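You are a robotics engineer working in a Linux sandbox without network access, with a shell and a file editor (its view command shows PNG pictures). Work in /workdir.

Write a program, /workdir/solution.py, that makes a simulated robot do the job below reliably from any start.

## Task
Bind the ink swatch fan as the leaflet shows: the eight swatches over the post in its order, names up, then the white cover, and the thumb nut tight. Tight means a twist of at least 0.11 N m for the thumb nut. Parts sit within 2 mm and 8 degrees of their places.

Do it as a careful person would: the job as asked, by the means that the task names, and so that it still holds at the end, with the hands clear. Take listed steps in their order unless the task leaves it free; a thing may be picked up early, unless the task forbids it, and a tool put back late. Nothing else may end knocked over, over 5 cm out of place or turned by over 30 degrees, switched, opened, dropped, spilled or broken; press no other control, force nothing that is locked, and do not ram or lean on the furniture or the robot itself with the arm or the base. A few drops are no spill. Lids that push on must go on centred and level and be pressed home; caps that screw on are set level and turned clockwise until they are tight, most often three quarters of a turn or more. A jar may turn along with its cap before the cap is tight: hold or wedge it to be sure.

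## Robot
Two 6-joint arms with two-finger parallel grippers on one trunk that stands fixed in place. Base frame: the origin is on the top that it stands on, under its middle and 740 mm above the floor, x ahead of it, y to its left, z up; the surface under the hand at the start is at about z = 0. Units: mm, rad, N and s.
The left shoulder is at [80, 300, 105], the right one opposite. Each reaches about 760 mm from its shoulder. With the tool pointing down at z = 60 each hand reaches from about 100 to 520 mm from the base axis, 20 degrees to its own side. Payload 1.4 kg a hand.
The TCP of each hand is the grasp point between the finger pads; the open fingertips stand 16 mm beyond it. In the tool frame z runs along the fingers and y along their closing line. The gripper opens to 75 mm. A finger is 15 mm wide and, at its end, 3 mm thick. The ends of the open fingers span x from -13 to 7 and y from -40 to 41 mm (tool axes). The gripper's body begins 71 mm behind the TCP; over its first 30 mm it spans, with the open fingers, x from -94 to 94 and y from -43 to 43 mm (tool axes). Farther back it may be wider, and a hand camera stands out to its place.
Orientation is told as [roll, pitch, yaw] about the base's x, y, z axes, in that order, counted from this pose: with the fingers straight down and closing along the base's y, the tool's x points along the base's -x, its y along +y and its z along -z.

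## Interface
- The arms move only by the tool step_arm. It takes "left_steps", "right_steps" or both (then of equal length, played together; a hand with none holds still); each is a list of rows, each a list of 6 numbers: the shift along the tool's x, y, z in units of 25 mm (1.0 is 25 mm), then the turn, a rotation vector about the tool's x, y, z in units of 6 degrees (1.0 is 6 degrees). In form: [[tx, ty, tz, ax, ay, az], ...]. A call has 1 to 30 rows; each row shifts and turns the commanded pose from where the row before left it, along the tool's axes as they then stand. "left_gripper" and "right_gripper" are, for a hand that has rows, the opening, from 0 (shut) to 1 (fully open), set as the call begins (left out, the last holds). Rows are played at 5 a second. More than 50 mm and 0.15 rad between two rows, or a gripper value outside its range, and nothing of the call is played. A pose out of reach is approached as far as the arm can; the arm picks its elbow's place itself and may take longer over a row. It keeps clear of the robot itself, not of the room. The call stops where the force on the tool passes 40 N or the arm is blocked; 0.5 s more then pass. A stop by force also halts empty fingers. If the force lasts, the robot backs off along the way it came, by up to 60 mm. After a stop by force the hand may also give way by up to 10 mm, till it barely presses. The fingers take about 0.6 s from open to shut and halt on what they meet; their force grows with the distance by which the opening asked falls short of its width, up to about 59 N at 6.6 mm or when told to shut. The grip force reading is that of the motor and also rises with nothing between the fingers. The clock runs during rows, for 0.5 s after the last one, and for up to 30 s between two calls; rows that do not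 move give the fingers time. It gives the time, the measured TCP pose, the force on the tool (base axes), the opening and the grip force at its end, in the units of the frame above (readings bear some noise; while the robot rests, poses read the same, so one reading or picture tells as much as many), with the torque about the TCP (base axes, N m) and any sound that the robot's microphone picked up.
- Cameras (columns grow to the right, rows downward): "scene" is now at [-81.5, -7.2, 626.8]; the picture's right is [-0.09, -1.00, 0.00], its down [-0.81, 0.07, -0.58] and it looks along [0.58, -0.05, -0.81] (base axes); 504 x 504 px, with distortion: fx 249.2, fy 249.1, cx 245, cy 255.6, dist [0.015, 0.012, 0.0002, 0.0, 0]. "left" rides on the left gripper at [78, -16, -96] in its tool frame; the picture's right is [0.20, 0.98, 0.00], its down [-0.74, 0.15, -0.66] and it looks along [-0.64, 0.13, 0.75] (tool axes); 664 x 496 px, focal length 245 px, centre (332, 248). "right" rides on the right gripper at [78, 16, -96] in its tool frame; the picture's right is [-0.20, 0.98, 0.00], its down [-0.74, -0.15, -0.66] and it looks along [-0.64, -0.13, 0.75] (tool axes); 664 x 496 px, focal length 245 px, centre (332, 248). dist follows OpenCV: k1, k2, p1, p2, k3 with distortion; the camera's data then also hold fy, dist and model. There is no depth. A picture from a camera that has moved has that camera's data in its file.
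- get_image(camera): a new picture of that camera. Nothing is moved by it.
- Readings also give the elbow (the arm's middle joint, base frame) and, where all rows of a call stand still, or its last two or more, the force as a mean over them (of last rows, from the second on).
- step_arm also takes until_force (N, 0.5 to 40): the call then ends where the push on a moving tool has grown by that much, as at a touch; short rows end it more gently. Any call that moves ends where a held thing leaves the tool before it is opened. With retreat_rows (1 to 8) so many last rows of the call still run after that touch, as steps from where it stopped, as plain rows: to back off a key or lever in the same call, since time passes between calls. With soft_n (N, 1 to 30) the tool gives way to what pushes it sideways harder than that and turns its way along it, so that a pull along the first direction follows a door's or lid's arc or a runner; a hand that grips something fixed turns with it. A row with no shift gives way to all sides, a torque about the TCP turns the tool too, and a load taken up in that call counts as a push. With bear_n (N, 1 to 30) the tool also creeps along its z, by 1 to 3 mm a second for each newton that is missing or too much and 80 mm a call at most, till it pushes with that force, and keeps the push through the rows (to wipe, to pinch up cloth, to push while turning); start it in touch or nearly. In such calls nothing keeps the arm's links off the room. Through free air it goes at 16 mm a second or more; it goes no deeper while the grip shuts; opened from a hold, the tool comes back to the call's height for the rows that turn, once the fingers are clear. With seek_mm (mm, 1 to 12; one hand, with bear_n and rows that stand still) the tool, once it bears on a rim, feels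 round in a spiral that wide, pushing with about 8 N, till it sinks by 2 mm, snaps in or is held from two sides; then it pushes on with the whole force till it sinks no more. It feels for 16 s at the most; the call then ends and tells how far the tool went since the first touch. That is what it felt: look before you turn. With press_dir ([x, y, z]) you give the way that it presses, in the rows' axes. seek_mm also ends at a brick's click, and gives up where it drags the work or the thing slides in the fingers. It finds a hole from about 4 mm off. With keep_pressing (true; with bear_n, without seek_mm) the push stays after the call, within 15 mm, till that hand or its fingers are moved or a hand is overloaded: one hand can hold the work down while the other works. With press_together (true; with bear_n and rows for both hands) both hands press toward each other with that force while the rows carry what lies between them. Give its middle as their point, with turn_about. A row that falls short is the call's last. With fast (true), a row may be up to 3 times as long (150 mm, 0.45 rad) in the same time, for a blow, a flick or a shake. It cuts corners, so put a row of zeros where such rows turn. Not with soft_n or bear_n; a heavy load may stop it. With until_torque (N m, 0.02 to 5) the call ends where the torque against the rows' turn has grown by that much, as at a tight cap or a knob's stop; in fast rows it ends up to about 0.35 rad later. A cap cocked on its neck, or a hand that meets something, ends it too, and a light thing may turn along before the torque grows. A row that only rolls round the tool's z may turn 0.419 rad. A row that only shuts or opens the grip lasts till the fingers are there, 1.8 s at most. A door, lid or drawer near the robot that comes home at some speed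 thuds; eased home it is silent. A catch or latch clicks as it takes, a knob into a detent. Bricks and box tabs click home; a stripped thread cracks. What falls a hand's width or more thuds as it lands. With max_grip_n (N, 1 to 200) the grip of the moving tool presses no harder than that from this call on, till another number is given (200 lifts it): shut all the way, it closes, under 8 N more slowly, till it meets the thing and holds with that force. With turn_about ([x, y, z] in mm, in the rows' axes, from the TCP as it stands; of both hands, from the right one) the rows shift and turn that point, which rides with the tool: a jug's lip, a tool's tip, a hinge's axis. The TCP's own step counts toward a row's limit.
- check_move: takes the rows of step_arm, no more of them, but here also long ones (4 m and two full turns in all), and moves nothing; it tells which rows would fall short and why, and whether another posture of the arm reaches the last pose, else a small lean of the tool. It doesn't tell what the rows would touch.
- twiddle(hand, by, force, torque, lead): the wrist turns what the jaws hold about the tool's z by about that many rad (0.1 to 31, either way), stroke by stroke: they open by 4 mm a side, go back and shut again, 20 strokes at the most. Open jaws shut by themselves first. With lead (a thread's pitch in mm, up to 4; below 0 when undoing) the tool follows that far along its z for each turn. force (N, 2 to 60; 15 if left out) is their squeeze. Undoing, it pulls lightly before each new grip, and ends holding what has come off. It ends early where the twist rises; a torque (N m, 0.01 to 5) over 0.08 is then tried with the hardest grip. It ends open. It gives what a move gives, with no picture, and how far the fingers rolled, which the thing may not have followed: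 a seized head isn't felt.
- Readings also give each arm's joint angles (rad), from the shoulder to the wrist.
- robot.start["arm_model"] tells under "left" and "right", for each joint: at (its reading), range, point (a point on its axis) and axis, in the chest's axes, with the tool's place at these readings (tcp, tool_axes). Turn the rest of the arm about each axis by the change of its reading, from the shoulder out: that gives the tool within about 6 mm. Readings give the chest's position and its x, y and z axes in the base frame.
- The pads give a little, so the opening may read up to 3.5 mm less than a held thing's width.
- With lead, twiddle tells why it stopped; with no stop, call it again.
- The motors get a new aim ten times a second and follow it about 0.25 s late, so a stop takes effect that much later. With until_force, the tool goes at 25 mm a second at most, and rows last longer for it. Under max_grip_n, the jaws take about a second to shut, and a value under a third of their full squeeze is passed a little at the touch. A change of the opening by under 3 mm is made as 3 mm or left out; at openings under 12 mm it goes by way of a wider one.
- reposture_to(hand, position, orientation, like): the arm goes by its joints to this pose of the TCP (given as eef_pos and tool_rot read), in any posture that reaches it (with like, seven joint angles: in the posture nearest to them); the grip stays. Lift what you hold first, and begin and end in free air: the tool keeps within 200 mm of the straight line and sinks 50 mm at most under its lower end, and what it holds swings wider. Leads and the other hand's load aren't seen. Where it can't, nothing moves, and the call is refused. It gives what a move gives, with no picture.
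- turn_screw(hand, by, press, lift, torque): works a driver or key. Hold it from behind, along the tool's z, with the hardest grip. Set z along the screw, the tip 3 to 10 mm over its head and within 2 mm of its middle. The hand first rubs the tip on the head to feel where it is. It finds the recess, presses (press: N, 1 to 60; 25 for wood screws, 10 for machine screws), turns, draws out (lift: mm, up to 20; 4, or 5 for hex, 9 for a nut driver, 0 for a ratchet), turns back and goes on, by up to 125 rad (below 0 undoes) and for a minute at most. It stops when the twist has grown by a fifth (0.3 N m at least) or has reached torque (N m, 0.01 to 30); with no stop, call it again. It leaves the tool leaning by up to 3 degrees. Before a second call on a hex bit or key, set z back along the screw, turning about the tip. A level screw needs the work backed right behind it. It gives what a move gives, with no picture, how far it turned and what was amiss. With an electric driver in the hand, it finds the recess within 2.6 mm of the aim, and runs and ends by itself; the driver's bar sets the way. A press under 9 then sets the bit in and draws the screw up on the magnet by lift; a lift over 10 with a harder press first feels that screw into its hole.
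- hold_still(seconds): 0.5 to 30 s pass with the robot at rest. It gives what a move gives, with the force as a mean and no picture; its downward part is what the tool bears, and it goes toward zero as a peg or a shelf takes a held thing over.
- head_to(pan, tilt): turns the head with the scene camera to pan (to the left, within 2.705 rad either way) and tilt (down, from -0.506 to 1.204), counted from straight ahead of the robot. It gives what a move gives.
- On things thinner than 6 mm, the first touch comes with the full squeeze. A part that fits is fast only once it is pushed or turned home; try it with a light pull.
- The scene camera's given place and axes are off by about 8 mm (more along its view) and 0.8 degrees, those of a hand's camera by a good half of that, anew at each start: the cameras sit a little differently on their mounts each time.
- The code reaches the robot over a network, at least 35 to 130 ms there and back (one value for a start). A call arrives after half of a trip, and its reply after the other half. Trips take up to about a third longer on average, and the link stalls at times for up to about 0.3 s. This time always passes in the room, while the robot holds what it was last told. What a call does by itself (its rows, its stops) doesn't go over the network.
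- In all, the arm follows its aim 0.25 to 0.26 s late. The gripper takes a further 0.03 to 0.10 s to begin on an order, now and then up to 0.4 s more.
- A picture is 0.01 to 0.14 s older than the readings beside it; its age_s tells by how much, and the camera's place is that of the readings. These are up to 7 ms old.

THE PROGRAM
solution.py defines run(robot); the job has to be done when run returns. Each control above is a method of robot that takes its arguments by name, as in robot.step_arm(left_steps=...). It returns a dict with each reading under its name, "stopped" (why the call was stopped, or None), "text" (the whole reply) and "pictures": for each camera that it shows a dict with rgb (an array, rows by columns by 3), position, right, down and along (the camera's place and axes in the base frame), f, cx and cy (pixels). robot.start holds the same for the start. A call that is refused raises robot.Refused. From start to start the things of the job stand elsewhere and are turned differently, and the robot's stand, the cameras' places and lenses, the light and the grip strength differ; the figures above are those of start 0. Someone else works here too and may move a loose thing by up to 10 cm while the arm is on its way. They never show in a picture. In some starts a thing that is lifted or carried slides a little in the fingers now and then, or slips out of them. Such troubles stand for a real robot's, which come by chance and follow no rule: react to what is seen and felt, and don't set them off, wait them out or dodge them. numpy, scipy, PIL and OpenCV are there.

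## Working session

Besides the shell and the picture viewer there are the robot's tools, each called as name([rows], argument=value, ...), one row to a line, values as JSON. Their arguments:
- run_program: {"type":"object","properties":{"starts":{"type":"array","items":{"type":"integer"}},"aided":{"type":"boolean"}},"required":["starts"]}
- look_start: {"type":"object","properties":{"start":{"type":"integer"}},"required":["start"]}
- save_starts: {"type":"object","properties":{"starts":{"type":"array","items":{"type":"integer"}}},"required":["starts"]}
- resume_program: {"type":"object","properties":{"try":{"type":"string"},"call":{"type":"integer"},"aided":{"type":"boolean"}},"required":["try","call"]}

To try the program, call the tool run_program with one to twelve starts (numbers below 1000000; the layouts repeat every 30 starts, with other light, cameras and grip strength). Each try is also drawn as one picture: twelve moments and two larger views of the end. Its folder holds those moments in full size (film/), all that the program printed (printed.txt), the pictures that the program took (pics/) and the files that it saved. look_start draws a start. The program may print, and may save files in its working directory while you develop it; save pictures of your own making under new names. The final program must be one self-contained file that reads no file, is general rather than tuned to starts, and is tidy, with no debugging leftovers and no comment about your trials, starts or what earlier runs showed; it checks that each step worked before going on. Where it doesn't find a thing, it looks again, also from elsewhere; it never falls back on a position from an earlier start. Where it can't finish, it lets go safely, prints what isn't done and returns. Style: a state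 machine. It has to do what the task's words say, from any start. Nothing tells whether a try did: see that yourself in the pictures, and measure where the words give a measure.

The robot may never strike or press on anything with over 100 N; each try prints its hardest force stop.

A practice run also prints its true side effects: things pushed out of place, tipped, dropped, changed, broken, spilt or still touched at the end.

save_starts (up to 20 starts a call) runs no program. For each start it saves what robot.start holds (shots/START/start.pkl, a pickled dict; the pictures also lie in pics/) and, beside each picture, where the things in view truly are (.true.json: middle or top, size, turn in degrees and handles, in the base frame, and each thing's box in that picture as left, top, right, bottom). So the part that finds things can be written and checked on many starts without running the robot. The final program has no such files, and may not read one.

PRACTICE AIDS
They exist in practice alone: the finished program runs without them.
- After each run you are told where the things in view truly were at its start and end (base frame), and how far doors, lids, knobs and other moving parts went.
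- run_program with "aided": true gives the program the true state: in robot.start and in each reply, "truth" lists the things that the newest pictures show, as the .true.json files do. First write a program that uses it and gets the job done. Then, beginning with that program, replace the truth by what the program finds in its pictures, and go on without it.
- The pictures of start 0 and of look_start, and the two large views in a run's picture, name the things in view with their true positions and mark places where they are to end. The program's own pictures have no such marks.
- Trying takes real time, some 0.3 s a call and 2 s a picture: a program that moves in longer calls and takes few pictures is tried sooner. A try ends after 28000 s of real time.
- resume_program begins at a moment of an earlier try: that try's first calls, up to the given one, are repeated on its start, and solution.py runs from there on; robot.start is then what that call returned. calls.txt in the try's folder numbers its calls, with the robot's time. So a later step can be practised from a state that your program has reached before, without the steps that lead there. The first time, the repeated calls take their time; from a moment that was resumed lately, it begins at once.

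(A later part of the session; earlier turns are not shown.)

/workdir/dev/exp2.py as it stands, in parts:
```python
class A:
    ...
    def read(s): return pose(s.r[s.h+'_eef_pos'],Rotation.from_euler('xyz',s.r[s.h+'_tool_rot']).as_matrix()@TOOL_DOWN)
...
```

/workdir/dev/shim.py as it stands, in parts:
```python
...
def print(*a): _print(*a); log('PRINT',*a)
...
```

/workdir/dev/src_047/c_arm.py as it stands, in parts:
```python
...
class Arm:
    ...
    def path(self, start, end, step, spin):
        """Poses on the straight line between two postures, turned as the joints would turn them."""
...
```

run_program(starts=[210,211,212,220,221,222,223,224,225,226,227,238])

```text
start 210: the program ran to its end; ended at 920 s after 482 calls; force stops 0; side effects: none; picture: runs/048_start210/film.png
truly, at the start (base frame, mm): red swatch middle [252.0, 35.0, 20.0], turned 0.0 degrees; orange swatch middle [388.0, 35.0, 20.0], turned -180.0 degrees; yellow swatch middle [388.0, -285.0, 20.0], turned 0.0 degrees; green swatch middle [252.0, 175.0, 20.0], turned 0.0 degrees; blue swatch middle [252.0, -215.0, 20.0], turned -180.0 degrees; purple swatch middle [388.0, 175.0, 20.0], turned -180.0 degrees; brown swatch middle [388.0, -215.0, 20.0], turned 0.0 degrees; grey swatch middle [252.0, 105.0, 20.0], turned -180.0 degrees; fan front cover middle [388.0, 105.0, 21.0], turned 0.0 degrees; thumb nut middle [389.0, -337.0, 17.0], turned 173.0 degrees; fan back cover middle [320.0, -90.0, 32.0], turned -90.0 degrees; beige project board middle [320.0, -90.0, 23.0], turned -90.0 degrees; green t-shirt middle [521.0, 598.0, 34.0], its own corners (two of the hem, then the upper outer ends) [[489.0, 587.0, 13.0], [515.0, 580.0, 5.0], [579.0, 512.0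, 5.0], [494.0, 698.0, 6.0]], the middle of its top edge [565.0, 615.0, 6.0], 21% lying open; shirt basket middle [520.0, 600.0, 43.0], turned -90.0 degrees; leaflet middle [578.0, -1.0, 133.0], turned -91.0 degrees; folded red t-shirt middle [95.0, 605.0, 31.0], turned -89.0 degrees
truly, at the end (base frame, mm): red swatch middle [319.0, -90.0, 21.0], turned -91.0 degrees; orange swatch middle [320.0, -90.0, 23.0], turned -90.0 degrees; yellow swatch middle [319.0, -90.0, 25.0], turned -91.0 degrees; green swatch middle [319.0, -90.0, 27.0], turned -91.0 degrees; blue swatch middle [319.0, -90.0, 29.0], turned -90.0 degrees; purple swatch middle [320.0, -90.0, 31.0], turned -90.0 degrees; brown swatch middle [320.0, -90.0, 33.0], turned -90.0 degrees; grey swatch middle [319.0, -90.0, 35.0], turned -91.0 degrees; fan front cover middle [320.0, -90.0, 37.0], turned -90.0 degrees; thumb nut middle [320.0, -45.0, 45.0], turned 169.0 degrees; folded red t-shirt middle [95.0, 605.0, 31.0], turned -89.0 degrees; folded red t-shirt middle [105.0, 609.0, 10.0], turned -91.0 degrees; green t-shirt middle [521.0, 598.0, 34.0], its own corners (two of the hem, then the upper outer ends) [[489.0, 587.0, 13.0], [515.0, 580.0, 5.0], [579.0, 512.0, 5.0], [494.0, 698.0, 6.0]], the middle of its top edge [565.0, 615.0, 6.0], 21% lying open; shirt basket middle [520.0, 600.0, 43.0], turned -90.0 degrees; fan back cover middle [320.0, -90.0, 32.0], turned -90.0 degrees; beige project board middle [320.0, -90.0, 23.0], turned -90.0 degrees
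lay_out: stopped in row 27 (right hand): the held thing left the tool; the commanded pose is now the measured one
The fan is bound and its nut is tight.

start 211: the program ran to its end; ended at 832 s after 452 calls; force stops 0; side effects: none; picture: runs/048_start211/film.png
truly, at the start (base frame, mm): red swatch middle [202.0, 85.0, 20.0], turned 0.0 degrees; orange swatch middle [338.0, 85.0, 20.0], turned -180.0 degrees; yellow swatch middle [338.0, -235.0, 20.0], turned 0.0 degrees; green swatch middle [202.0, 225.0, 20.0], turned 0.0 degrees; blue swatch middle [202.0, -165.0, 20.0], turned -180.0 degrees; purple swatch middle [338.0, 225.0, 20.0], turned -180.0 degrees; brown swatch middle [338.0, -165.0, 20.0], turned 0.0 degrees; grey swatch middle [202.0, 155.0, 20.0], turned -180.0 degrees; fan front cover middle [338.0, 155.0, 21.0], turned 0.0 degrees; thumb nut middle [315.0, -317.0, 17.0], turned -15.0 degrees; leaflet middle [522.0, -28.0, 133.0], turned -90.0 degrees; fan back cover middle [270.0, -40.0, 32.0], turned -90.0 degrees; beige project board middle [270.0, -40.0, 23.0], turned -90.0 degrees; green t-shirt middle [471.0, 648.0, 34.0], its own corners (two of the hem, then the upper outer ends) [[439.0, 637.0, 13.0], [465.0, 630.0, 5.0], [529.0, 562.0, 5.0], [444.0, 748.0, 6.0]], the middle of its top edge [515.0, 665.0, 6.0], 21% lying open; shirt basket middle [470.0, 650.0, 43.0], turned -90.0 degrees
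truly, at the end (base frame, mm): orange swatch middle [269.0, -40.0, 23.0], turned -91.0 degrees; yellow swatch middle [270.0, -40.0, 25.0], turned -91.0 degrees; green swatch middle [270.0, -40.0, 27.0], turned -91.0 degrees; blue swatch middle [270.0, -41.0, 29.0], turned -90.0 degrees; purple swatch middle [270.0, -41.0, 31.0], turned -90.0 degrees; brown swatch middle [270.0, -41.0, 33.0], turned -90.0 degrees; grey swatch middle [270.0, -41.0, 35.0], turned -90.0 degrees; fan front cover middle [269.0, -41.0, 37.0], turned -91.0 degrees; thumb nut middle [270.0, 5.0, 45.0], turned -18.0 degrees; green t-shirt middle [471.0, 648.0, 34.0], its own corners (two of the hem, then the upper outer ends) [[439.0, 637.0, 13.0], [465.0, 630.0, 5.0], [529.0, 562.0, 5.0], [444.0, 748.0, 6.0]], the middle of its top edge [515.0, 665.0, 6.0], 21% lying open; shirt basket middle [470.0, 650.0, 43.0], turned -90.0 degrees; folded red t-shirt middle [45.0, 655.0, 31.0], turned -89.0 degrees; folded red t-shirt middle [55.0, 659.0, 10.0], turned -91.0 degrees; fan back cover middle [270.0, -40.0, 32.0], turned -90.0 degrees; beige project board middle [270.0, -40.0, 23.0], turned -90.0 degrees
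pick: the orange part isn't as it was in the fingers
The fan is bound and its nut is tight.

start 212: the program ran to its end; ended at 811 s after 449 calls; force stops 0; side effects: none; picture: runs/048_start212/film.png
truly, at the start (base frame, mm): red swatch middle [252.0, 135.0, 20.0], turned 0.0 degrees; orange swatch middle [388.0, 135.0, 20.0], turned -180.0 degrees; yellow swatch middle [388.0, -185.0, 20.0], turned 0.0 degrees; green swatch middle [252.0, 275.0, 20.0], turned 0.0 degrees; blue swatch middle [252.0, -115.0, 20.0], turned -180.0 degrees; purple swatch middle [388.0, 275.0, 20.0], turned -180.0 degrees; brown swatch middle [388.0, -115.0, 20.0], turned 0.0 degrees; grey swatch middle [252.0, 205.0, 20.0], turned -180.0 degrees; fan front cover middle [388.0, 205.0, 21.0], turned 0.0 degrees; thumb nut middle [413.0, -233.0, 17.0], turned 114.0 degrees; fan back cover middle [320.0, 10.0, 32.0], turned -90.0 degrees; beige project board middle [320.0, 10.0, 23.0], turned -90.0 degrees; leaflet middle [580.0, 10.0, 133.0], turned -90.0 degrees; green t-shirt middle [521.0, 698.0, 34.0], its own corners (two of the hem, then the upper outer ends) [[489.0, 687.0, 13.0], [515.0, 680.0, 5.0], [579.0, 612.0, 5.0], [494.0, 798.0, 6.0]], the middle of its top edge [565.0, 715.0, 6.0], 21% lying open; shirt basket middle [520.0, 700.0, 43.0], turned -90.0 degrees
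truly, at the end (base frame, mm): orange swatch middle [320.0, 9.0, 23.0], turned -91.0 degrees; yellow swatch middle [320.0, 9.0, 25.0], turned -91.0 degrees; green swatch middle [320.0, 10.0, 27.0], turned -90.0 degrees; blue swatch middle [320.0, 10.0, 29.0], turned -90.0 degrees; grey swatch middle [320.0, 10.0, 35.0], turned -90.0 degrees; fan front cover middle [320.0, 10.0, 37.0], turned -90.0 degrees; thumb nut middle [320.0, 55.0, 45.0], turned -102.0 degrees; folded red t-shirt middle [95.0, 705.0, 31.0], turned -89.0 degrees; folded red t-shirt middle [105.0, 709.0, 10.0], turned -91.0 degrees; green t-shirt middle [521.0, 698.0, 34.0], its own corners (two of the hem, then the upper outer ends) [[489.0, 687.0, 13.0], [515.0, 680.0, 5.0], [579.0, 612.0, 5.0], [494.0, 798.0, 6.0]], the middle of its top edge [565.0, 715.0, 6.0], 21% lying open; shirt basket middle [520.0, 700.0, 43.0], turned -90.0 degrees
pick: stopped in row 4 (left hand): the held thing left the tool; the commanded pose is now the measured one
The fan is bound and its nut is tight.

start 220: the program ran to its end; ended at 797 s after 445 calls; force stops 0; side effects: none; picture: runs/048_start220/film.png
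truly, at the start (base frame, mm): red swatch middle [202.0, 85.0, 20.0], turned 0.0 degrees; orange swatch middle [338.0, 85.0, 20.0], turned -180.0 degrees; yellow swatch middle [338.0, -235.0, 20.0], turned 0.0 degrees; green swatch middle [202.0, 225.0, 20.0], turned 0.0 degrees; blue swatch middle [202.0, -165.0, 20.0], turned -180.0 degrees; purple swatch middle [338.0, 225.0, 20.0], turned -180.0 degrees; brown swatch middle [338.0, -165.0, 20.0], turned 0.0 degrees; grey swatch middle [202.0, 155.0, 20.0], turned -180.0 degrees; fan front cover middle [338.0, 155.0, 21.0], turned 0.0 degrees; thumb nut middle [287.0, -308.0, 17.0], turned -53.0 degrees; leaflet middle [536.0, -27.0, 133.0], turned -91.0 degrees; fan back cover middle [270.0, -40.0, 32.0], turned -90.0 degrees; beige project board middle [270.0, -40.0, 23.0], turned -90.0 degrees; green t-shirt middle [471.0, 648.0, 34.0], its own corners (two of the hem, then the upper outer ends) [[439.0, 637.0, 13.0], [465.0, 630.0, 5.0], [529.0, 562.0, 5.0], [444.0, 748.0, 6.0]], the middle of its top edge [515.0, 665.0, 6.0], 21% lying open; shirt basket middle [470.0, 650.0, 43.0], turned -90.0 degrees
truly, at the end (base frame, mm): red swatch middle [270.0, -40.0, 21.0], turned -91.0 degrees; orange swatch middle [270.0, -40.0, 23.0], turned -91.0 degrees; yellow swatch middle [270.0, -40.0, 25.0], turned -91.0 degrees; green swatch middle [270.0, -40.0, 27.0], turned -91.0 degrees; blue swatch middle [270.0, -40.0, 29.0], turned -91.0 degrees; purple swatch middle [269.0, -40.0, 31.0], turned -91.0 degrees; grey swatch middle [269.0, -40.0, 35.0], turned -91.0 degrees; fan front cover middle [270.0, -40.0, 37.0], turned -90.0 degrees; thumb nut middle [270.0, 5.0, 45.0], turned -36.0 degrees; green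 t-shirt middle [471.0, 648.0, 34.0], its own corners (two of the hem, then the upper outer ends) [[439.0, 637.0, 13.0], [465.0, 630.0, 5.0], [529.0, 562.0, 5.0], [444.0, 748.0, 6.0]], the middle of its top edge [515.0, 665.0, 6.0], 21% lying open; shirt basket middle [470.0, 650.0, 43.0], turned -90.0 degrees; folded red t-shirt middle [45.0, 655.0, 31.0], turned -89.0 degrees; folded red t-shirt middle [55.0, 659.0, 10.0], turned -91.0 degrees; fan back cover middle [270.0, -40.0, 32.0], turned -90.0 degrees; beige project board middle [270.0, -40.0, 23.0], turned -90.0 degrees
The fan is bound and its nut is tight.

start 221: the program ran to its end; ended at 794 s after 436 calls; force stops 0; side effects: none; picture: runs/048_start221/film.png
truly, at the start (base frame, mm): red swatch middle [202.0, 35.0, 20.0], turned 0.0 degrees; orange swatch middle [338.0, 35.0, 20.0], turned -180.0 degrees; yellow swatch middle [338.0, -285.0, 20.0], turned 0.0 degrees; green swatch middle [202.0, 175.0, 20.0], turned 0.0 degrees; blue swatch middle [202.0, -215.0, 20.0], turned -180.0 degrees; purple swatch middle [338.0, 175.0, 20.0], turned -180.0 degrees; brown swatch middle [338.0, -215.0, 20.0], turned 0.0 degrees; grey swatch middle [202.0, 105.0, 20.0], turned -180.0 degrees; fan front cover middle [338.0, 105.0, 21.0], turned 0.0 degrees; thumb nut middle [378.0, -371.0, 17.0], turned -152.0 degrees; leaflet middle [528.0, -78.0, 133.0], turned -90.0 degrees; fan back cover middle [270.0, -90.0, 32.0], turned -90.0 degrees; beige project board middle [270.0, -90.0, 23.0], turned -90.0 degrees; green t-shirt middle [471.0, 598.0, 34.0], its own corners (two of the hem, then the upper outer ends) [[439.0, 587.0, 13.0], [465.0, 580.0, 5.0], [529.0, 512.0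, 5.0], [444.0, 698.0, 6.0]], the middle of its top edge [515.0, 615.0, 6.0], 21% lying open; shirt basket middle [470.0, 600.0, 43.0], turned -90.0 degrees
truly, at the end (base frame, mm): red swatch middle [269.0, -90.0, 21.0], turned -90.0 degrees; orange swatch middle [269.0, -90.0, 23.0], turned -90.0 degrees; green swatch middle [269.0, -90.0, 27.0], turned -90.0 degrees; blue swatch middle [270.0, -90.0, 29.0], turned -90.0 degrees; purple swatch middle [269.0, -90.0, 31.0], turned -90.0 degrees; grey swatch middle [269.0, -90.0, 35.0], turned -90.0 degrees; fan front cover middle [269.0, -91.0, 37.0], turned -90.0 degrees; thumb nut middle [269.0, -46.0, 45.0], turned 110.0 degrees; green t-shirt middle [471.0, 598.0, 34.0], its own corners (two of the hem, then the upper outer ends) [[439.0, 587.0, 13.0], [465.0, 580.0, 5.0], [529.0, 512.0, 5.0], [444.0, 698.0, 6.0]], the middle of its top edge [515.0, 615.0, 6.0], 21% lying open; shirt basket middle [470.0, 600.0, 43.0], turned -90.0 degrees; fan back cover middle [269.0, -91.0, 32.0], turned -90.0 degrees; folded red t-shirt middle [45.0, 605.0, 31.0], turned -89.0 degrees; beige project board middle [270.0, -90.0, 23.0], turned -90.0 degrees; folded red t-shirt middle [55.0, 609.0, 10.0], turned -91.0 degrees; leaflet middle [528.0, -78.0, 133.0], turned -90.0 degrees
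The fan is bound and its nut is tight.

start 222: the program ran to its end; ended at 876 s after 471 calls; force stops 0; side effects: none; picture: runs/048_start222/film.png
truly, at the start (base frame, mm): red swatch middle [252.0, 85.0, 20.0], turned 0.0 degrees; orange swatch middle [388.0, 85.0, 20.0], turned -180.0 degrees; yellow swatch middle [388.0, -235.0, 20.0], turned 0.0 degrees; green swatch middle [252.0, 225.0, 20.0], turned 0.0 degrees; blue swatch middle [252.0, -165.0, 20.0], turned -180.0 degrees; purple swatch middle [388.0, 225.0, 20.0], turned -180.0 degrees; brown swatch middle [388.0, -165.0, 20.0], turned 0.0 degrees; grey swatch middle [252.0, 155.0, 20.0], turned -180.0 degrees; fan front cover middle [388.0, 155.0, 21.0], turned 0.0 degrees; thumb nut middle [380.0, -295.0, 17.0], turned 5.0 degrees; fan back cover middle [320.0, -40.0, 32.0], turned -90.0 degrees; beige project board middle [320.0, -40.0, 23.0], turned -90.0 degrees; leaflet middle [582.0, -24.0, 133.0], turned -89.0 degrees; green t-shirt middle [521.0, 648.0, 34.0], its own corners (two of the hem, then the upper outer ends) [[489.0, 637.0, 13.0], [515.0, 630.0, 5.0], [579.0, 562.0, 5.0], [494.0, 748.0, 6.0]], the middle of its top edge [565.0, 665.0, 6.0], 21% lying open; shirt basket middle [520.0, 650.0, 43.0], turned -90.0 degrees
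truly, at the end (base frame, mm): red swatch middle [320.0, -39.0, 21.0], turned -89.0 degrees; yellow swatch middle [320.0, -40.0, 25.0], turned -90.0 degrees; green swatch middle [320.0, -39.0, 27.0], turned -90.0 degrees; blue swatch middle [320.0, -40.0, 29.0], turned -90.0 degrees; purple swatch middle [320.0, -40.0, 31.0], turned -90.0 degrees; brown swatch middle [320.0, -40.0, 33.0], turned -90.0 degrees; grey swatch middle [320.0, -40.0, 35.0], turned -89.0 degrees; fan front cover middle [320.0, -39.0, 37.0], turned -89.0 degrees; thumb nut middle [320.0, 5.0, 45.0], turned 156.0 degrees; folded red t-shirt middle [95.0, 655.0, 31.0], turned -89.0 degrees; folded red t-shirt middle [105.0, 659.0, 10.0], turned -91.0 degrees; green t-shirt middle [521.0, 648.0, 34.0], its own corners (two of the hem, then the upper outer ends) [[489.0, 637.0, 13.0], [515.0, 630.0, 5.0], [579.0, 562.0, 5.0], [494.0, 748.0, 6.0]], the middle of its top edge [565.0, 665.0, 6.0], 21% lying open; shirt basket middle [520.0, 650.0, 43.0], turned -90.0 degrees
pick: the right hand fell short of its pose
The fan is bound and its nut is tight.

start 223: the program ran to its end; ended at 885 s after 465 calls; force stops 0; side effects: none; picture: runs/048_start223/film.png
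truly, at the start (base frame, mm): red swatch middle [252.0, 85.0, 20.0], turned 0.0 degrees; orange swatch middle [388.0, 85.0, 20.0], turned -180.0 degrees; yellow swatch middle [388.0, -235.0, 20.0], turned 0.0 degrees; green swatch middle [252.0, 225.0, 20.0], turned 0.0 degrees; blue swatch middle [252.0, -165.0, 20.0], turned -180.0 degrees; purple swatch middle [388.0, 225.0, 20.0], turned -180.0 degrees; brown swatch middle [388.0, -165.0, 20.0], turned 0.0 degrees; grey swatch middle [252.0, 155.0, 20.0], turned -180.0 degrees; fan front cover middle [388.0, 155.0, 21.0], turned 0.0 degrees; thumb nut middle [410.0, -298.0, 17.0], turned -100.0 degrees; leaflet middle [578.0, -77.0, 133.0], turned -91.0 degrees; fan back cover middle [320.0, -40.0, 32.0], turned -90.0 degrees; beige project board middle [320.0, -40.0, 23.0], turned -90.0 degrees; green t-shirt middle [521.0, 648.0, 34.0], its own corners (two of the hem, then the upper outer ends) [[489.0, 637.0, 13.0], [515.0, 630.0, 5.0], [579.0, 562.0, 5.0], [494.0, 748.0, 6.0]], the middle of its top edge [565.0, 665.0, 6.0], 21% lying open; shirt basket middle [520.0, 650.0, 43.0], turned -90.0 degrees
truly, at the end (base frame, mm): red swatch middle [320.0, -40.0, 21.0], turned -91.0 degrees; orange swatch middle [320.0, -40.0, 23.0], turned -90.0 degrees; yellow swatch middle [320.0, -40.0, 25.0], turned -90.0 degrees; green swatch middle [320.0, -40.0, 27.0], turned -90.0 degrees; blue swatch middle [320.0, -40.0, 29.0], turned -90.0 degrees; purple swatch middle [320.0, -40.0, 31.0], turned -91.0 degrees; brown swatch middle [320.0, -40.0, 33.0], turned -90.0 degrees; grey swatch middle [320.0, -40.0, 35.0], turned -90.0 degrees; fan front cover middle [320.0, -40.0, 37.0], turned -90.0 degrees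; thumb nut middle [320.0, 5.0, 45.0], turned 58.0 degrees; folded red t-shirt middle [95.0, 655.0, 31.0], turned -89.0 degrees; folded red t-shirt middle [105.0, 659.0, 10.0], turned -91.0 degrees; green t-shirt middle [521.0, 648.0, 34.0], its own corners (two of the hem, then the upper outer ends) [[489.0, 637.0, 13.0], [515.0, 630.0, 5.0], [579.0, 562.0, 5.0], [494.0, 748.0, 6.0]], the middle of its top edge [565.0, 665.0, 6.0], 21% lying open; shirt basket middle [520.0, 650.0, 43.0], turned -90.0 degrees
pick: the grey part isn't as it was in the fingers
The fan is bound and its nut is tight.

start 224: the program ran to its end; ended at 928 s after 515 calls; force stops 0; side effects: none; picture: runs/048_start224/film.png
truly, at the start (base frame, mm): red swatch middle [252.0, 185.0, 20.0], turned 0.0 degrees; orange swatch middle [388.0, 185.0, 20.0], turned -180.0 degrees; yellow swatch middle [388.0, -135.0, 20.0], turned 0.0 degrees; green swatch middle [252.0, 325.0, 20.0], turned 0.0 degrees; blue swatch middle [252.0, -65.0, 20.0], turned -180.0 degrees; purple swatch middle [388.0, 325.0, 20.0], turned -180.0 degrees; brown swatch middle [388.0, -65.0, 20.0], turned 0.0 degrees; grey swatch middle [252.0, 255.0, 20.0], turned -180.0 degrees; fan front cover middle [388.0, 255.0, 21.0], turned 0.0 degrees; thumb nut middle [352.0, -199.0, 17.0], turned 142.0 degrees; fan back cover middle [320.0, 60.0, 32.0], turned -90.0 degrees; beige project board middle [320.0, 60.0, 23.0], turned -90.0 degrees; leaflet middle [573.0, 69.0, 133.0], turned -90.0 degrees
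truly, at the end (base frame, mm): brown swatch middle [319.0, 60.0, 33.0], turned -91.0 degrees; grey swatch middle [320.0, 60.0, 35.0], turned -90.0 degrees; fan front cover middle [319.0, 61.0, 37.0], turned -91.0 degrees; thumb nut middle [320.0, 105.0, 45.0], turned -46.0 degrees; folded red t-shirt middle [95.0, 755.0, 31.0], turned -89.0 degrees; folded red t-shirt middle [105.0, 759.0, 10.0], turned -91.0 degrees; beige project board middle [320.0, 60.0, 23.0], turned -90.0 degrees; green t-shirt middle [521.0, 748.0, 34.0], its own corners (two of the hem, then the upper outer ends) [[489.0, 737.0, 13.0], [515.0, 730.0, 5.0], [579.0, 662.0, 5.0], [494.0, 848.0, 6.0]], the middle of its top edge [565.0, 765.0, 6.0], 21% lying open; shirt basket middle [520.0, 750.0, 43.0], turned -90.0 degrees
lay_out: stopped in row 26 (left hand): the held thing left the tool; the commanded pose is now the measured one
turn_over: stopped in row 20 (left hand): the held thing left the tool; the commanded pose is now the measured one
thread: stopped in row 4 (left hand): the held thing left the tool; the commanded pose is now the measured one
thread: stopped in row 4 (left hand): the held thing left the tool; the commanded pose is now the measured one
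pick: stopped in row 4 (left hand): the held thing left the tool; the commanded pose is now the measured one
The fan is bound and its nut is tight.

start 225: the program ran to its end; ended at 840 s after 459 calls; force stops 0; side effects: none; picture: runs/048_start225/film.png
truly, at the start (base frame, mm): red swatch middle [252.0, 185.0, 20.0], turned 0.0 degrees; orange swatch middle [388.0, 185.0, 20.0], turned 180.0 degrees; yellow swatch middle [388.0, -135.0, 20.0], turned 0.0 degrees; green swatch middle [252.0, 325.0, 20.0], turned 0.0 degrees; blue swatch middle [252.0, -65.0, 20.0], turned 180.0 degrees; purple swatch middle [388.0, 325.0, 20.0], turned 180.0 degrees; brown swatch middle [388.0, -65.0, 20.0], turned 0.0 degrees; grey swatch middle [252.0, 255.0, 20.0], turned 180.0 degrees; fan front cover middle [388.0, 255.0, 21.0], turned 0.0 degrees; thumb nut middle [468.0, -182.0, 11.0], turned -52.0 degrees; fan back cover middle [320.0, 60.0, 32.0], turned -90.0 degrees; beige project board middle [320.0, 60.0, 23.0], turned -90.0 degrees; leaflet middle [580.0, 60.0, 133.0], turned -90.0 degrees
truly, at the end (base frame, mm): orange swatch middle [320.0, 60.0, 23.0], turned -91.0 degrees; blue swatch middle [320.0, 60.0, 29.0], turned -91.0 degrees; purple swatch middle [320.0, 60.0, 31.0], turned -91.0 degrees; grey swatch middle [320.0, 60.0, 35.0], turned -90.0 degrees; fan front cover middle [320.0, 60.0, 37.0], turned -90.0 degrees; thumb nut middle [320.0, 105.0, 45.0], turned 116.0 degrees; fan back cover middle [320.0, 60.0, 32.0], turned -90.0 degrees; beige project board middle [320.0, 60.0, 23.0], turned -90.0 degrees; folded red t-shirt middle [95.0, 755.0, 31.0], turned -89.0 degrees; folded red t-shirt middle [105.0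, 759.0, 10.0], turned -91.0 degrees; green t-shirt middle [521.0, 748.0, 34.0], its own corners (two of the hem, then the upper outer ends) [[489.0, 737.0, 13.0], [515.0, 730.0, 5.0], [579.0, 662.0, 5.0], [494.0, 848.0, 6.0]], the middle of its top edge [565.0, 765.0, 6.0], 21% lying open; shirt basket middle [520.0, 750.0, 43.0], turned -90.0 degrees
lay_out: stopped in row 25 (left hand): the held thing left the tool; the commanded pose is now the measured one
The fan is bound and its nut is tight.

start 226: the program ran to its end; ended at 787 s after 426 calls; force stops 0; side effects: none; picture: runs/048_start226/film.png
truly, at the start (base frame, mm): red swatch middle [302.0, 235.0, 20.0], turned 0.0 degrees; orange swatch middle [438.0, 235.0, 20.0], turned -180.0 degrees; yellow swatch middle [438.0, -85.0, 20.0], turned 0.0 degrees; green swatch middle [302.0, 375.0, 20.0], turned 0.0 degrees; blue swatch middle [302.0, -15.0, 20.0], turned -180.0 degrees; purple swatch middle [438.0, 375.0, 20.0], turned -180.0 degrees; brown swatch middle [438.0, -15.0, 20.0], turned 0.0 degrees; grey swatch middle [302.0, 305.0, 20.0], turned -180.0 degrees; fan front cover middle [438.0, 305.0, 21.0], turned 0.0 degrees; thumb nut middle [349.0, -176.0, 17.0], turned -17.0 degrees; fan back cover middle [370.0, 110.0, 32.0], turned -90.0 degrees; beige project board middle [370.0, 110.0, 23.0], turned -90.0 degrees; leaflet middle [633.0, 79.0, 133.0], turned -92.0 degrees
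truly, at the end (base frame, mm): yellow swatch middle [370.0, 110.0, 25.0], turned -91.0 degrees; fan front cover middle [370.0, 110.0, 37.0], turned -91.0 degrees; thumb nut middle [370.0, 155.0, 45.0], turned 145.0 degrees; beige project board middle [370.0, 110.0, 23.0], turned -90.0 degrees; folded red t-shirt middle [145.0, 805.0, 31.0], turned -89.0 degrees; folded red t-shirt middle [155.0, 809.0, 10.0], turned -91.0 degrees
The fan is bound and its nut is tight.

start 227: the program ran to its end; ended at 812 s after 436 calls; force stops 0; side effects: none; picture: runs/048_start227/film.png
truly, at the start (base frame, mm): red swatch middle [252.0, 35.0, 20.0], turned 0.0 degrees; orange swatch middle [388.0, 35.0, 20.0], turned -180.0 degrees; yellow swatch middle [388.0, -285.0, 20.0], turned 0.0 degrees; green swatch middle [252.0, 175.0, 20.0], turned 0.0 degrees; blue swatch middle [252.0, -215.0, 20.0], turned -180.0 degrees; purple swatch middle [388.0, 175.0, 20.0], turned -180.0 degrees; brown swatch middle [388.0, -215.0, 20.0], turned 0.0 degrees; grey swatch middle [252.0, 105.0, 20.0], turned -180.0 degrees; fan front cover middle [388.0, 105.0, 21.0], turned 0.0 degrees; thumb nut middle [374.0, -369.0, 17.0], turned 136.0 degrees; fan back cover middle [320.0, -90.0, 32.0], turned -90.0 degrees; beige project board middle [320.0, -90.0, 23.0], turned -90.0 degrees; leaflet middle [583.0, -116.0, 133.0], turned -91.0 degrees; green t-shirt middle [521.0, 598.0, 34.0], its own corners (two of the hem, then the upper outer ends) [[489.0, 587.0, 13.0], [515.0, 580.0, 5.0], [579.0, 512.0, 5.0], [494.0, 698.0, 6.0]], the middle of its top edge [565.0, 615.0, 6.0], 21% lying open; shirt basket middle [520.0, 600.0, 43.0], turned -90.0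 degrees; folded red t-shirt middle [95.0, 605.0, 31.0], turned -89.0 degrees
truly, at the end (base frame, mm): red swatch middle [320.0, -90.0, 21.0], turned -91.0 degrees; orange swatch middle [320.0, -90.0, 23.0], turned -90.0 degrees; yellow swatch middle [320.0, -90.0, 25.0], turned -90.0 degrees; green swatch middle [320.0, -90.0, 27.0], turned -90.0 degrees; blue swatch middle [320.0, -90.0, 29.0], turned -90.0 degrees; purple swatch middle [320.0, -90.0, 31.0], turned -90.0 degrees; brown swatch middle [320.0, -90.0, 33.0], turned -90.0 degrees; grey swatch middle [320.0, -90.0, 35.0], turned -90.0 degrees; fan front cover middle [320.0, -90.0, 37.0], turned -90.0 degrees; thumb nut middle [320.0, -45.0, 45.0], turned 132.0 degrees; folded red t-shirt middle [95.0, 605.0, 31.0], turned -89.0 degrees; folded red t-shirt middle [105.0, 609.0, 10.0], turned -91.0 degrees; fan back cover middle [320.0, -90.0, 32.0], turned -90.0 degrees; beige project board middle [320.0, -90.0, 23.0], turned -90.0 degrees; green t-shirt middle [521.0, 598.0, 34.0], its own corners (two of the hem, then the upper outer ends) [[489.0, 587.0, 13.0], [515.0, 580.0, 5.0], [579.0, 512.0, 5.0], [494.0, 698.0, 6.0]], the middle of its top edge [565.0, 615.0, 6.0], 21% lying open; shirt basket middle [520.0, 600.0, 43.0], turned -90.0 degrees
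The fan is bound and its nut is tight.

start 238: the program ran to its end; ended at 771 s after 415 calls; force stops 0; side effects: none; picture: runs/048_start238/film.png
truly, at the start (base frame, mm): red swatch middle [302.0, 185.0, 20.0], turned 0.0 degrees; orange swatch middle [438.0, 185.0, 20.0], turned -180.0 degrees; yellow swatch middle [438.0, -135.0, 20.0], turned 0.0 degrees; green swatch middle [302.0, 325.0, 20.0], turned 0.0 degrees; blue swatch middle [302.0, -65.0, 20.0], turned -180.0 degrees; purple swatch middle [438.0, 325.0, 20.0], turned -180.0 degrees; brown swatch middle [438.0, -65.0, 20.0], turned 0.0 degrees; grey swatch middle [302.0, 255.0, 20.0], turned -180.0 degrees; fan front cover middle [438.0, 255.0, 21.0], turned 0.0 degrees; thumb nut middle [303.0, 42.0, 17.0], turned 31.0 degrees; fan back cover middle [370.0, 60.0, 32.0], turned -90.0 degrees; beige project board middle [370.0, 60.0, 23.0], turned -90.0 degrees; leaflet middle [630.0, 68.0, 133.0], turned -92.0 degrees
truly, at the end (base frame, mm): yellow swatch middle [369.0, 60.0, 25.0], turned -91.0 degrees; grey swatch middle [369.0, 60.0, 35.0], turned -91.0 degrees; fan front cover middle [370.0, 61.0, 37.0], turned -90.0 degrees; thumb nut middle [370.0, 105.0, 45.0], turned -47.0 degrees; folded red t-shirt middle [145.0, 755.0, 31.0], turned -89.0 degrees; folded red t-shirt middle [155.0, 759.0, 10.0], turned -91.0 degrees; fan back cover middle [370.0, 60.0, 32.0], turned -90.0 degrees; beige project board middle [370.0, 60.0, 23.0], turned -90.0 degrees
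The fan is bound and its nut is tight.
```

```bash
cd /workdir; wc -l solution.py; python3 -c "import ast;ast.parse(open('solution.py').read());print('ok')"; ls runs | grep '^048' ; ls runs/048_start224 | head -30; grep -n -i -E "open\(|truth|imwrite|pickle|start [0-9]|debug" solution.py | head
```

```text
2169 solution.py
ok
048_start210
048_start211
048_start212
048_start220
048_start221
048_start222
048_start223
048_start224
048_start225
048_start226
048_start227
048_start238
calls.txt
film
film.png
pics
printed.txt
solution.py
```

View /workdir/runs/048_start224/film.png

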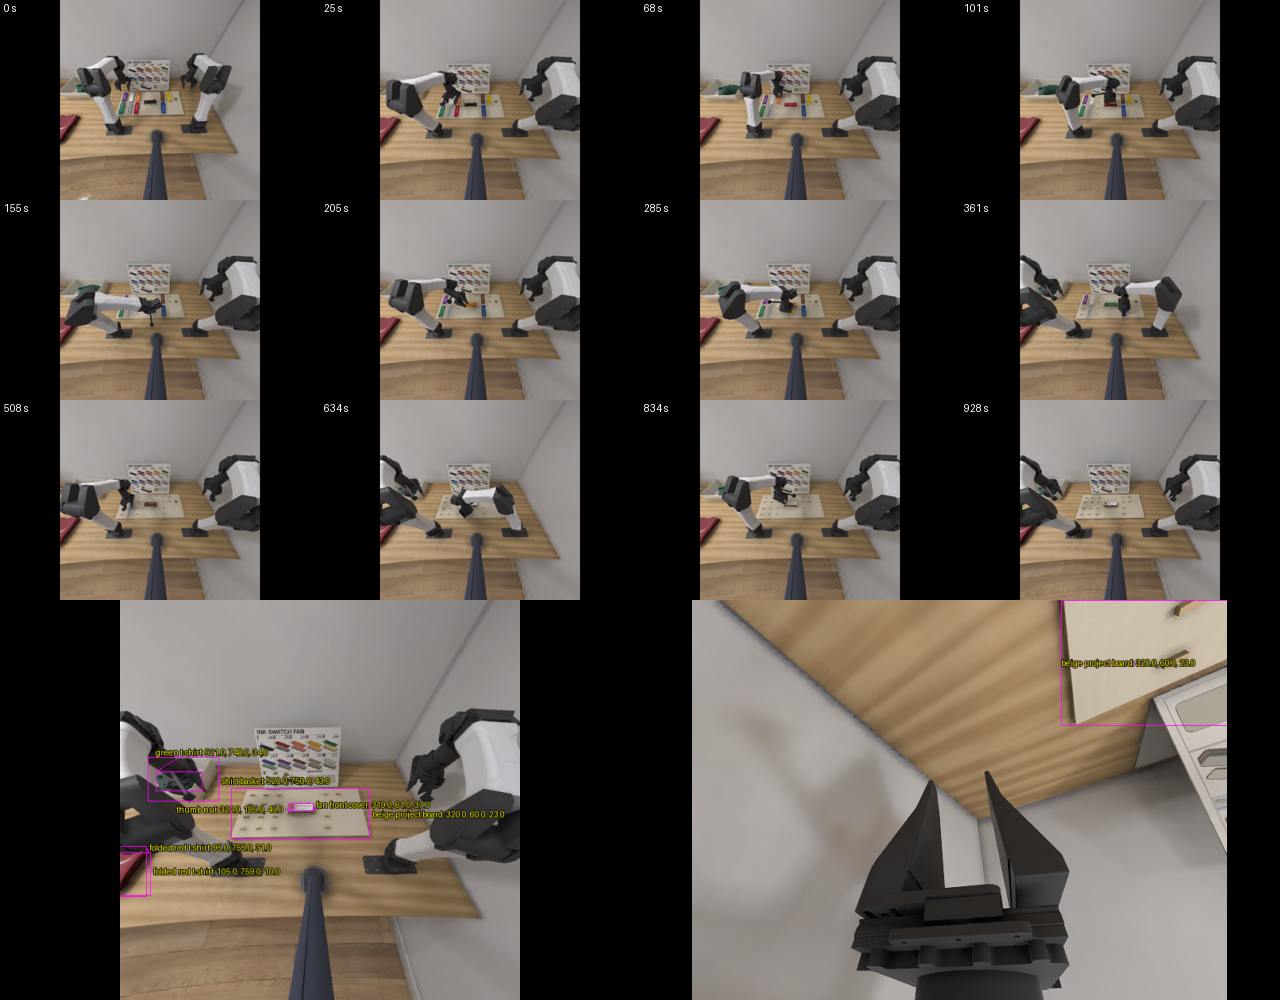

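```bash
cd /workdir; for d in runs/048_start*; do echo "== $d"; cmp $d/solution.py solution.py && echo same; cat $d/printed.txt | tail -12; ls $d/film | tail -3; ls $d/pics | grep png | tail -3; done
```

```text
== runs/048_start210
same
lay_out: stopped in row 27 (right hand): the held thing left the tool; the commanded pose is now the measured one
The fan is bound and its nut is tight.
09_684s.png
10_806s.png
11_920s.png
501_right.png
522_right.png
532_right.png
== runs/048_start211
same
pick: the orange part isn't as it was in the fingers
The fan is bound and its nut is tight.
09_564s.png
10_751s.png
11_832s.png
467_right.png
488_right.png
499_right.png
== runs/048_start212
same
pick: stopped in row 4 (left hand): the held thing left the tool; the commanded pose is now the measured one
The fan is bound and its nut is tight.
09_597s.png
10_707s.png
11_811s.png
467_left.png
488_left.png
498_left.png
== runs/048_start220
same
The fan is bound and its nut is tight.
09_564s.png
10_739s.png
11_797s.png
463_right.png
484_right.png
492_right.png
== runs/048_start221
same
The fan is bound and its nut is tight.
09_560s.png
10_733s.png
11_794s.png
452_right.png
473_right.png
483_right.png
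== runs/048_start222
same
pick: the right hand fell short of its pose
The fan is bound and its nut is tight.
09_712s.png
10_790s.png
11_876s.png
491_left.png
511_left.png
520_left.png
== runs/048_start223
same
pick: the grey part isn't as it was in the fingers
The fan is bound and its nut is tight.
09_699s.png
10_777s.png
11_885s.png
485_left.png
506_left.png
515_left.png
== runs/048_start224
same
lay_out: stopped in row 26 (left hand): the held thing left the tool; the commanded pose is now the measured one
turn_over: stopped in row 20 (left hand): the held thing left the tool; the commanded pose is now the measured one
thread: stopped in row 4 (left hand): the held thing left the tool; the commanded pose is now the measured one
thread: stopped in row 4 (left hand): the held thing left the tool; the commanded pose is now the measured one
pick: stopped in row 4 (left hand): the held thing left the tool; the commanded pose is now the measured one
The fan is bound and its nut is tight.
09_634s.png
10_834s.png
11_928s.png
534_left.png
554_left.png
563_left.png
== runs/048_start225
same
lay_out: stopped in row 25 (left hand): the held thing left the tool; the commanded pose is now the measured one
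The fan is bound and its nut is tight.
09_622s.png
10_728s.png
11_840s.png
477_left.png
498_left.png
508_left.png
== runs/048_start226
same
The fan is bound and its nut is tight.
09_591s.png
10_694s.png
11_787s.png
445_left.png
465_left.png
475_left.png
== runs/048_start227
same
The fan is bound and its nut is tight.
09_604s.png
10_711s.png
11_812s.png
453_right.png
474_right.png
484_right.png
== runs/048_start238
same
The fan is bound and its nut is tight.
09_523s.png
10_725s.png
11_771s.png
432_left.png
452_left.png
462_left.png
```

```bash
cd /workdir; python3 - <<'E'
import glob,cv2,numpy as np,os
ims=[]
for d in sorted(glob.glob('runs/048_start*')):
    ps=sorted(glob.glob(d+'/pics/*.png'))
    im=cv2.imread(ps[-1])
    im=cv2.resize(im,(498,372))
    cv2.putText(im,d[-3:]+' '+os.path.basename(ps[-1]),(5,20),0,0.6,(0,255,255),2)
    ims.append(im)
M=np.vstack([np.hstack(ims[i:i+3]) for i in range(0,12,3)])
cv2.imwrite('/tmp/final048.png',M)
E
```

```text
(no output)
```

View /tmp/final048.png

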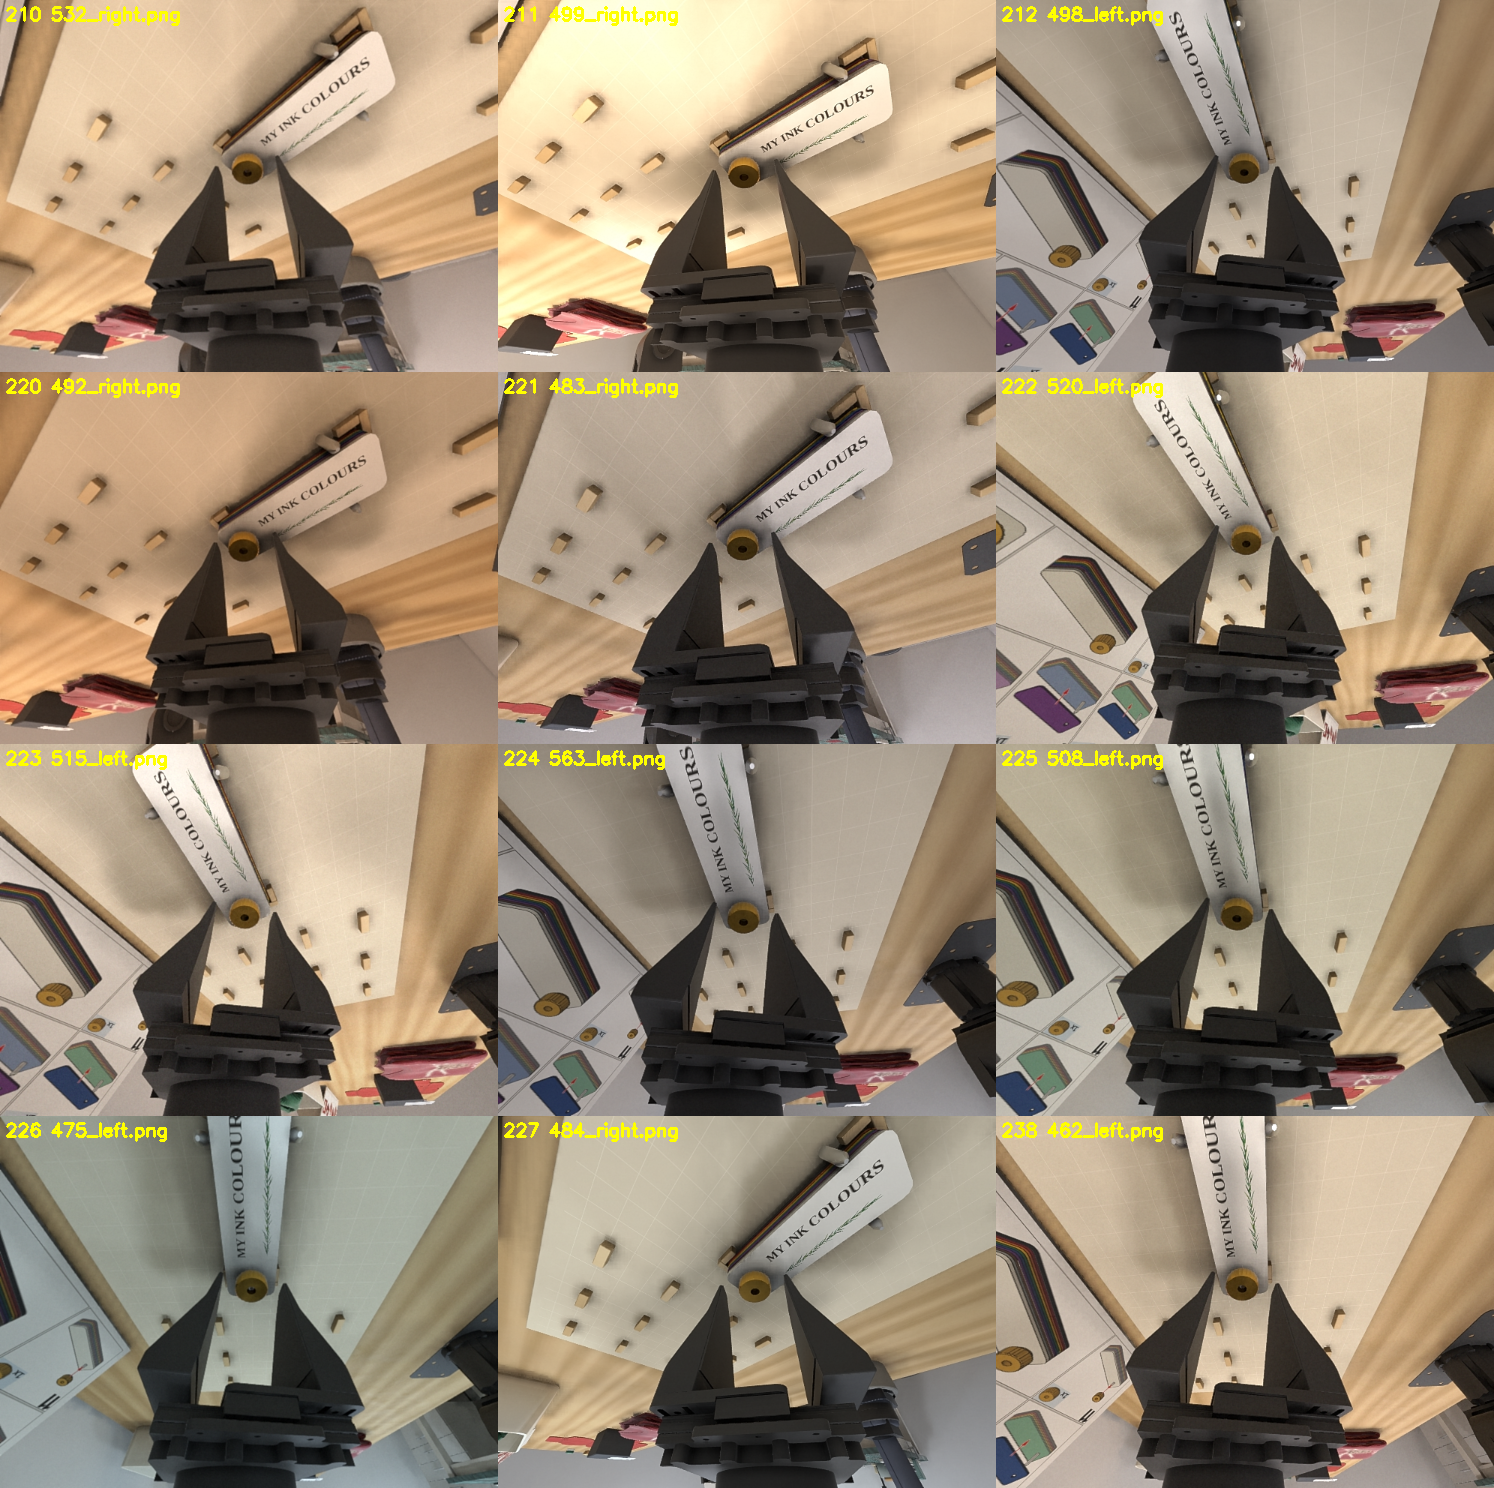

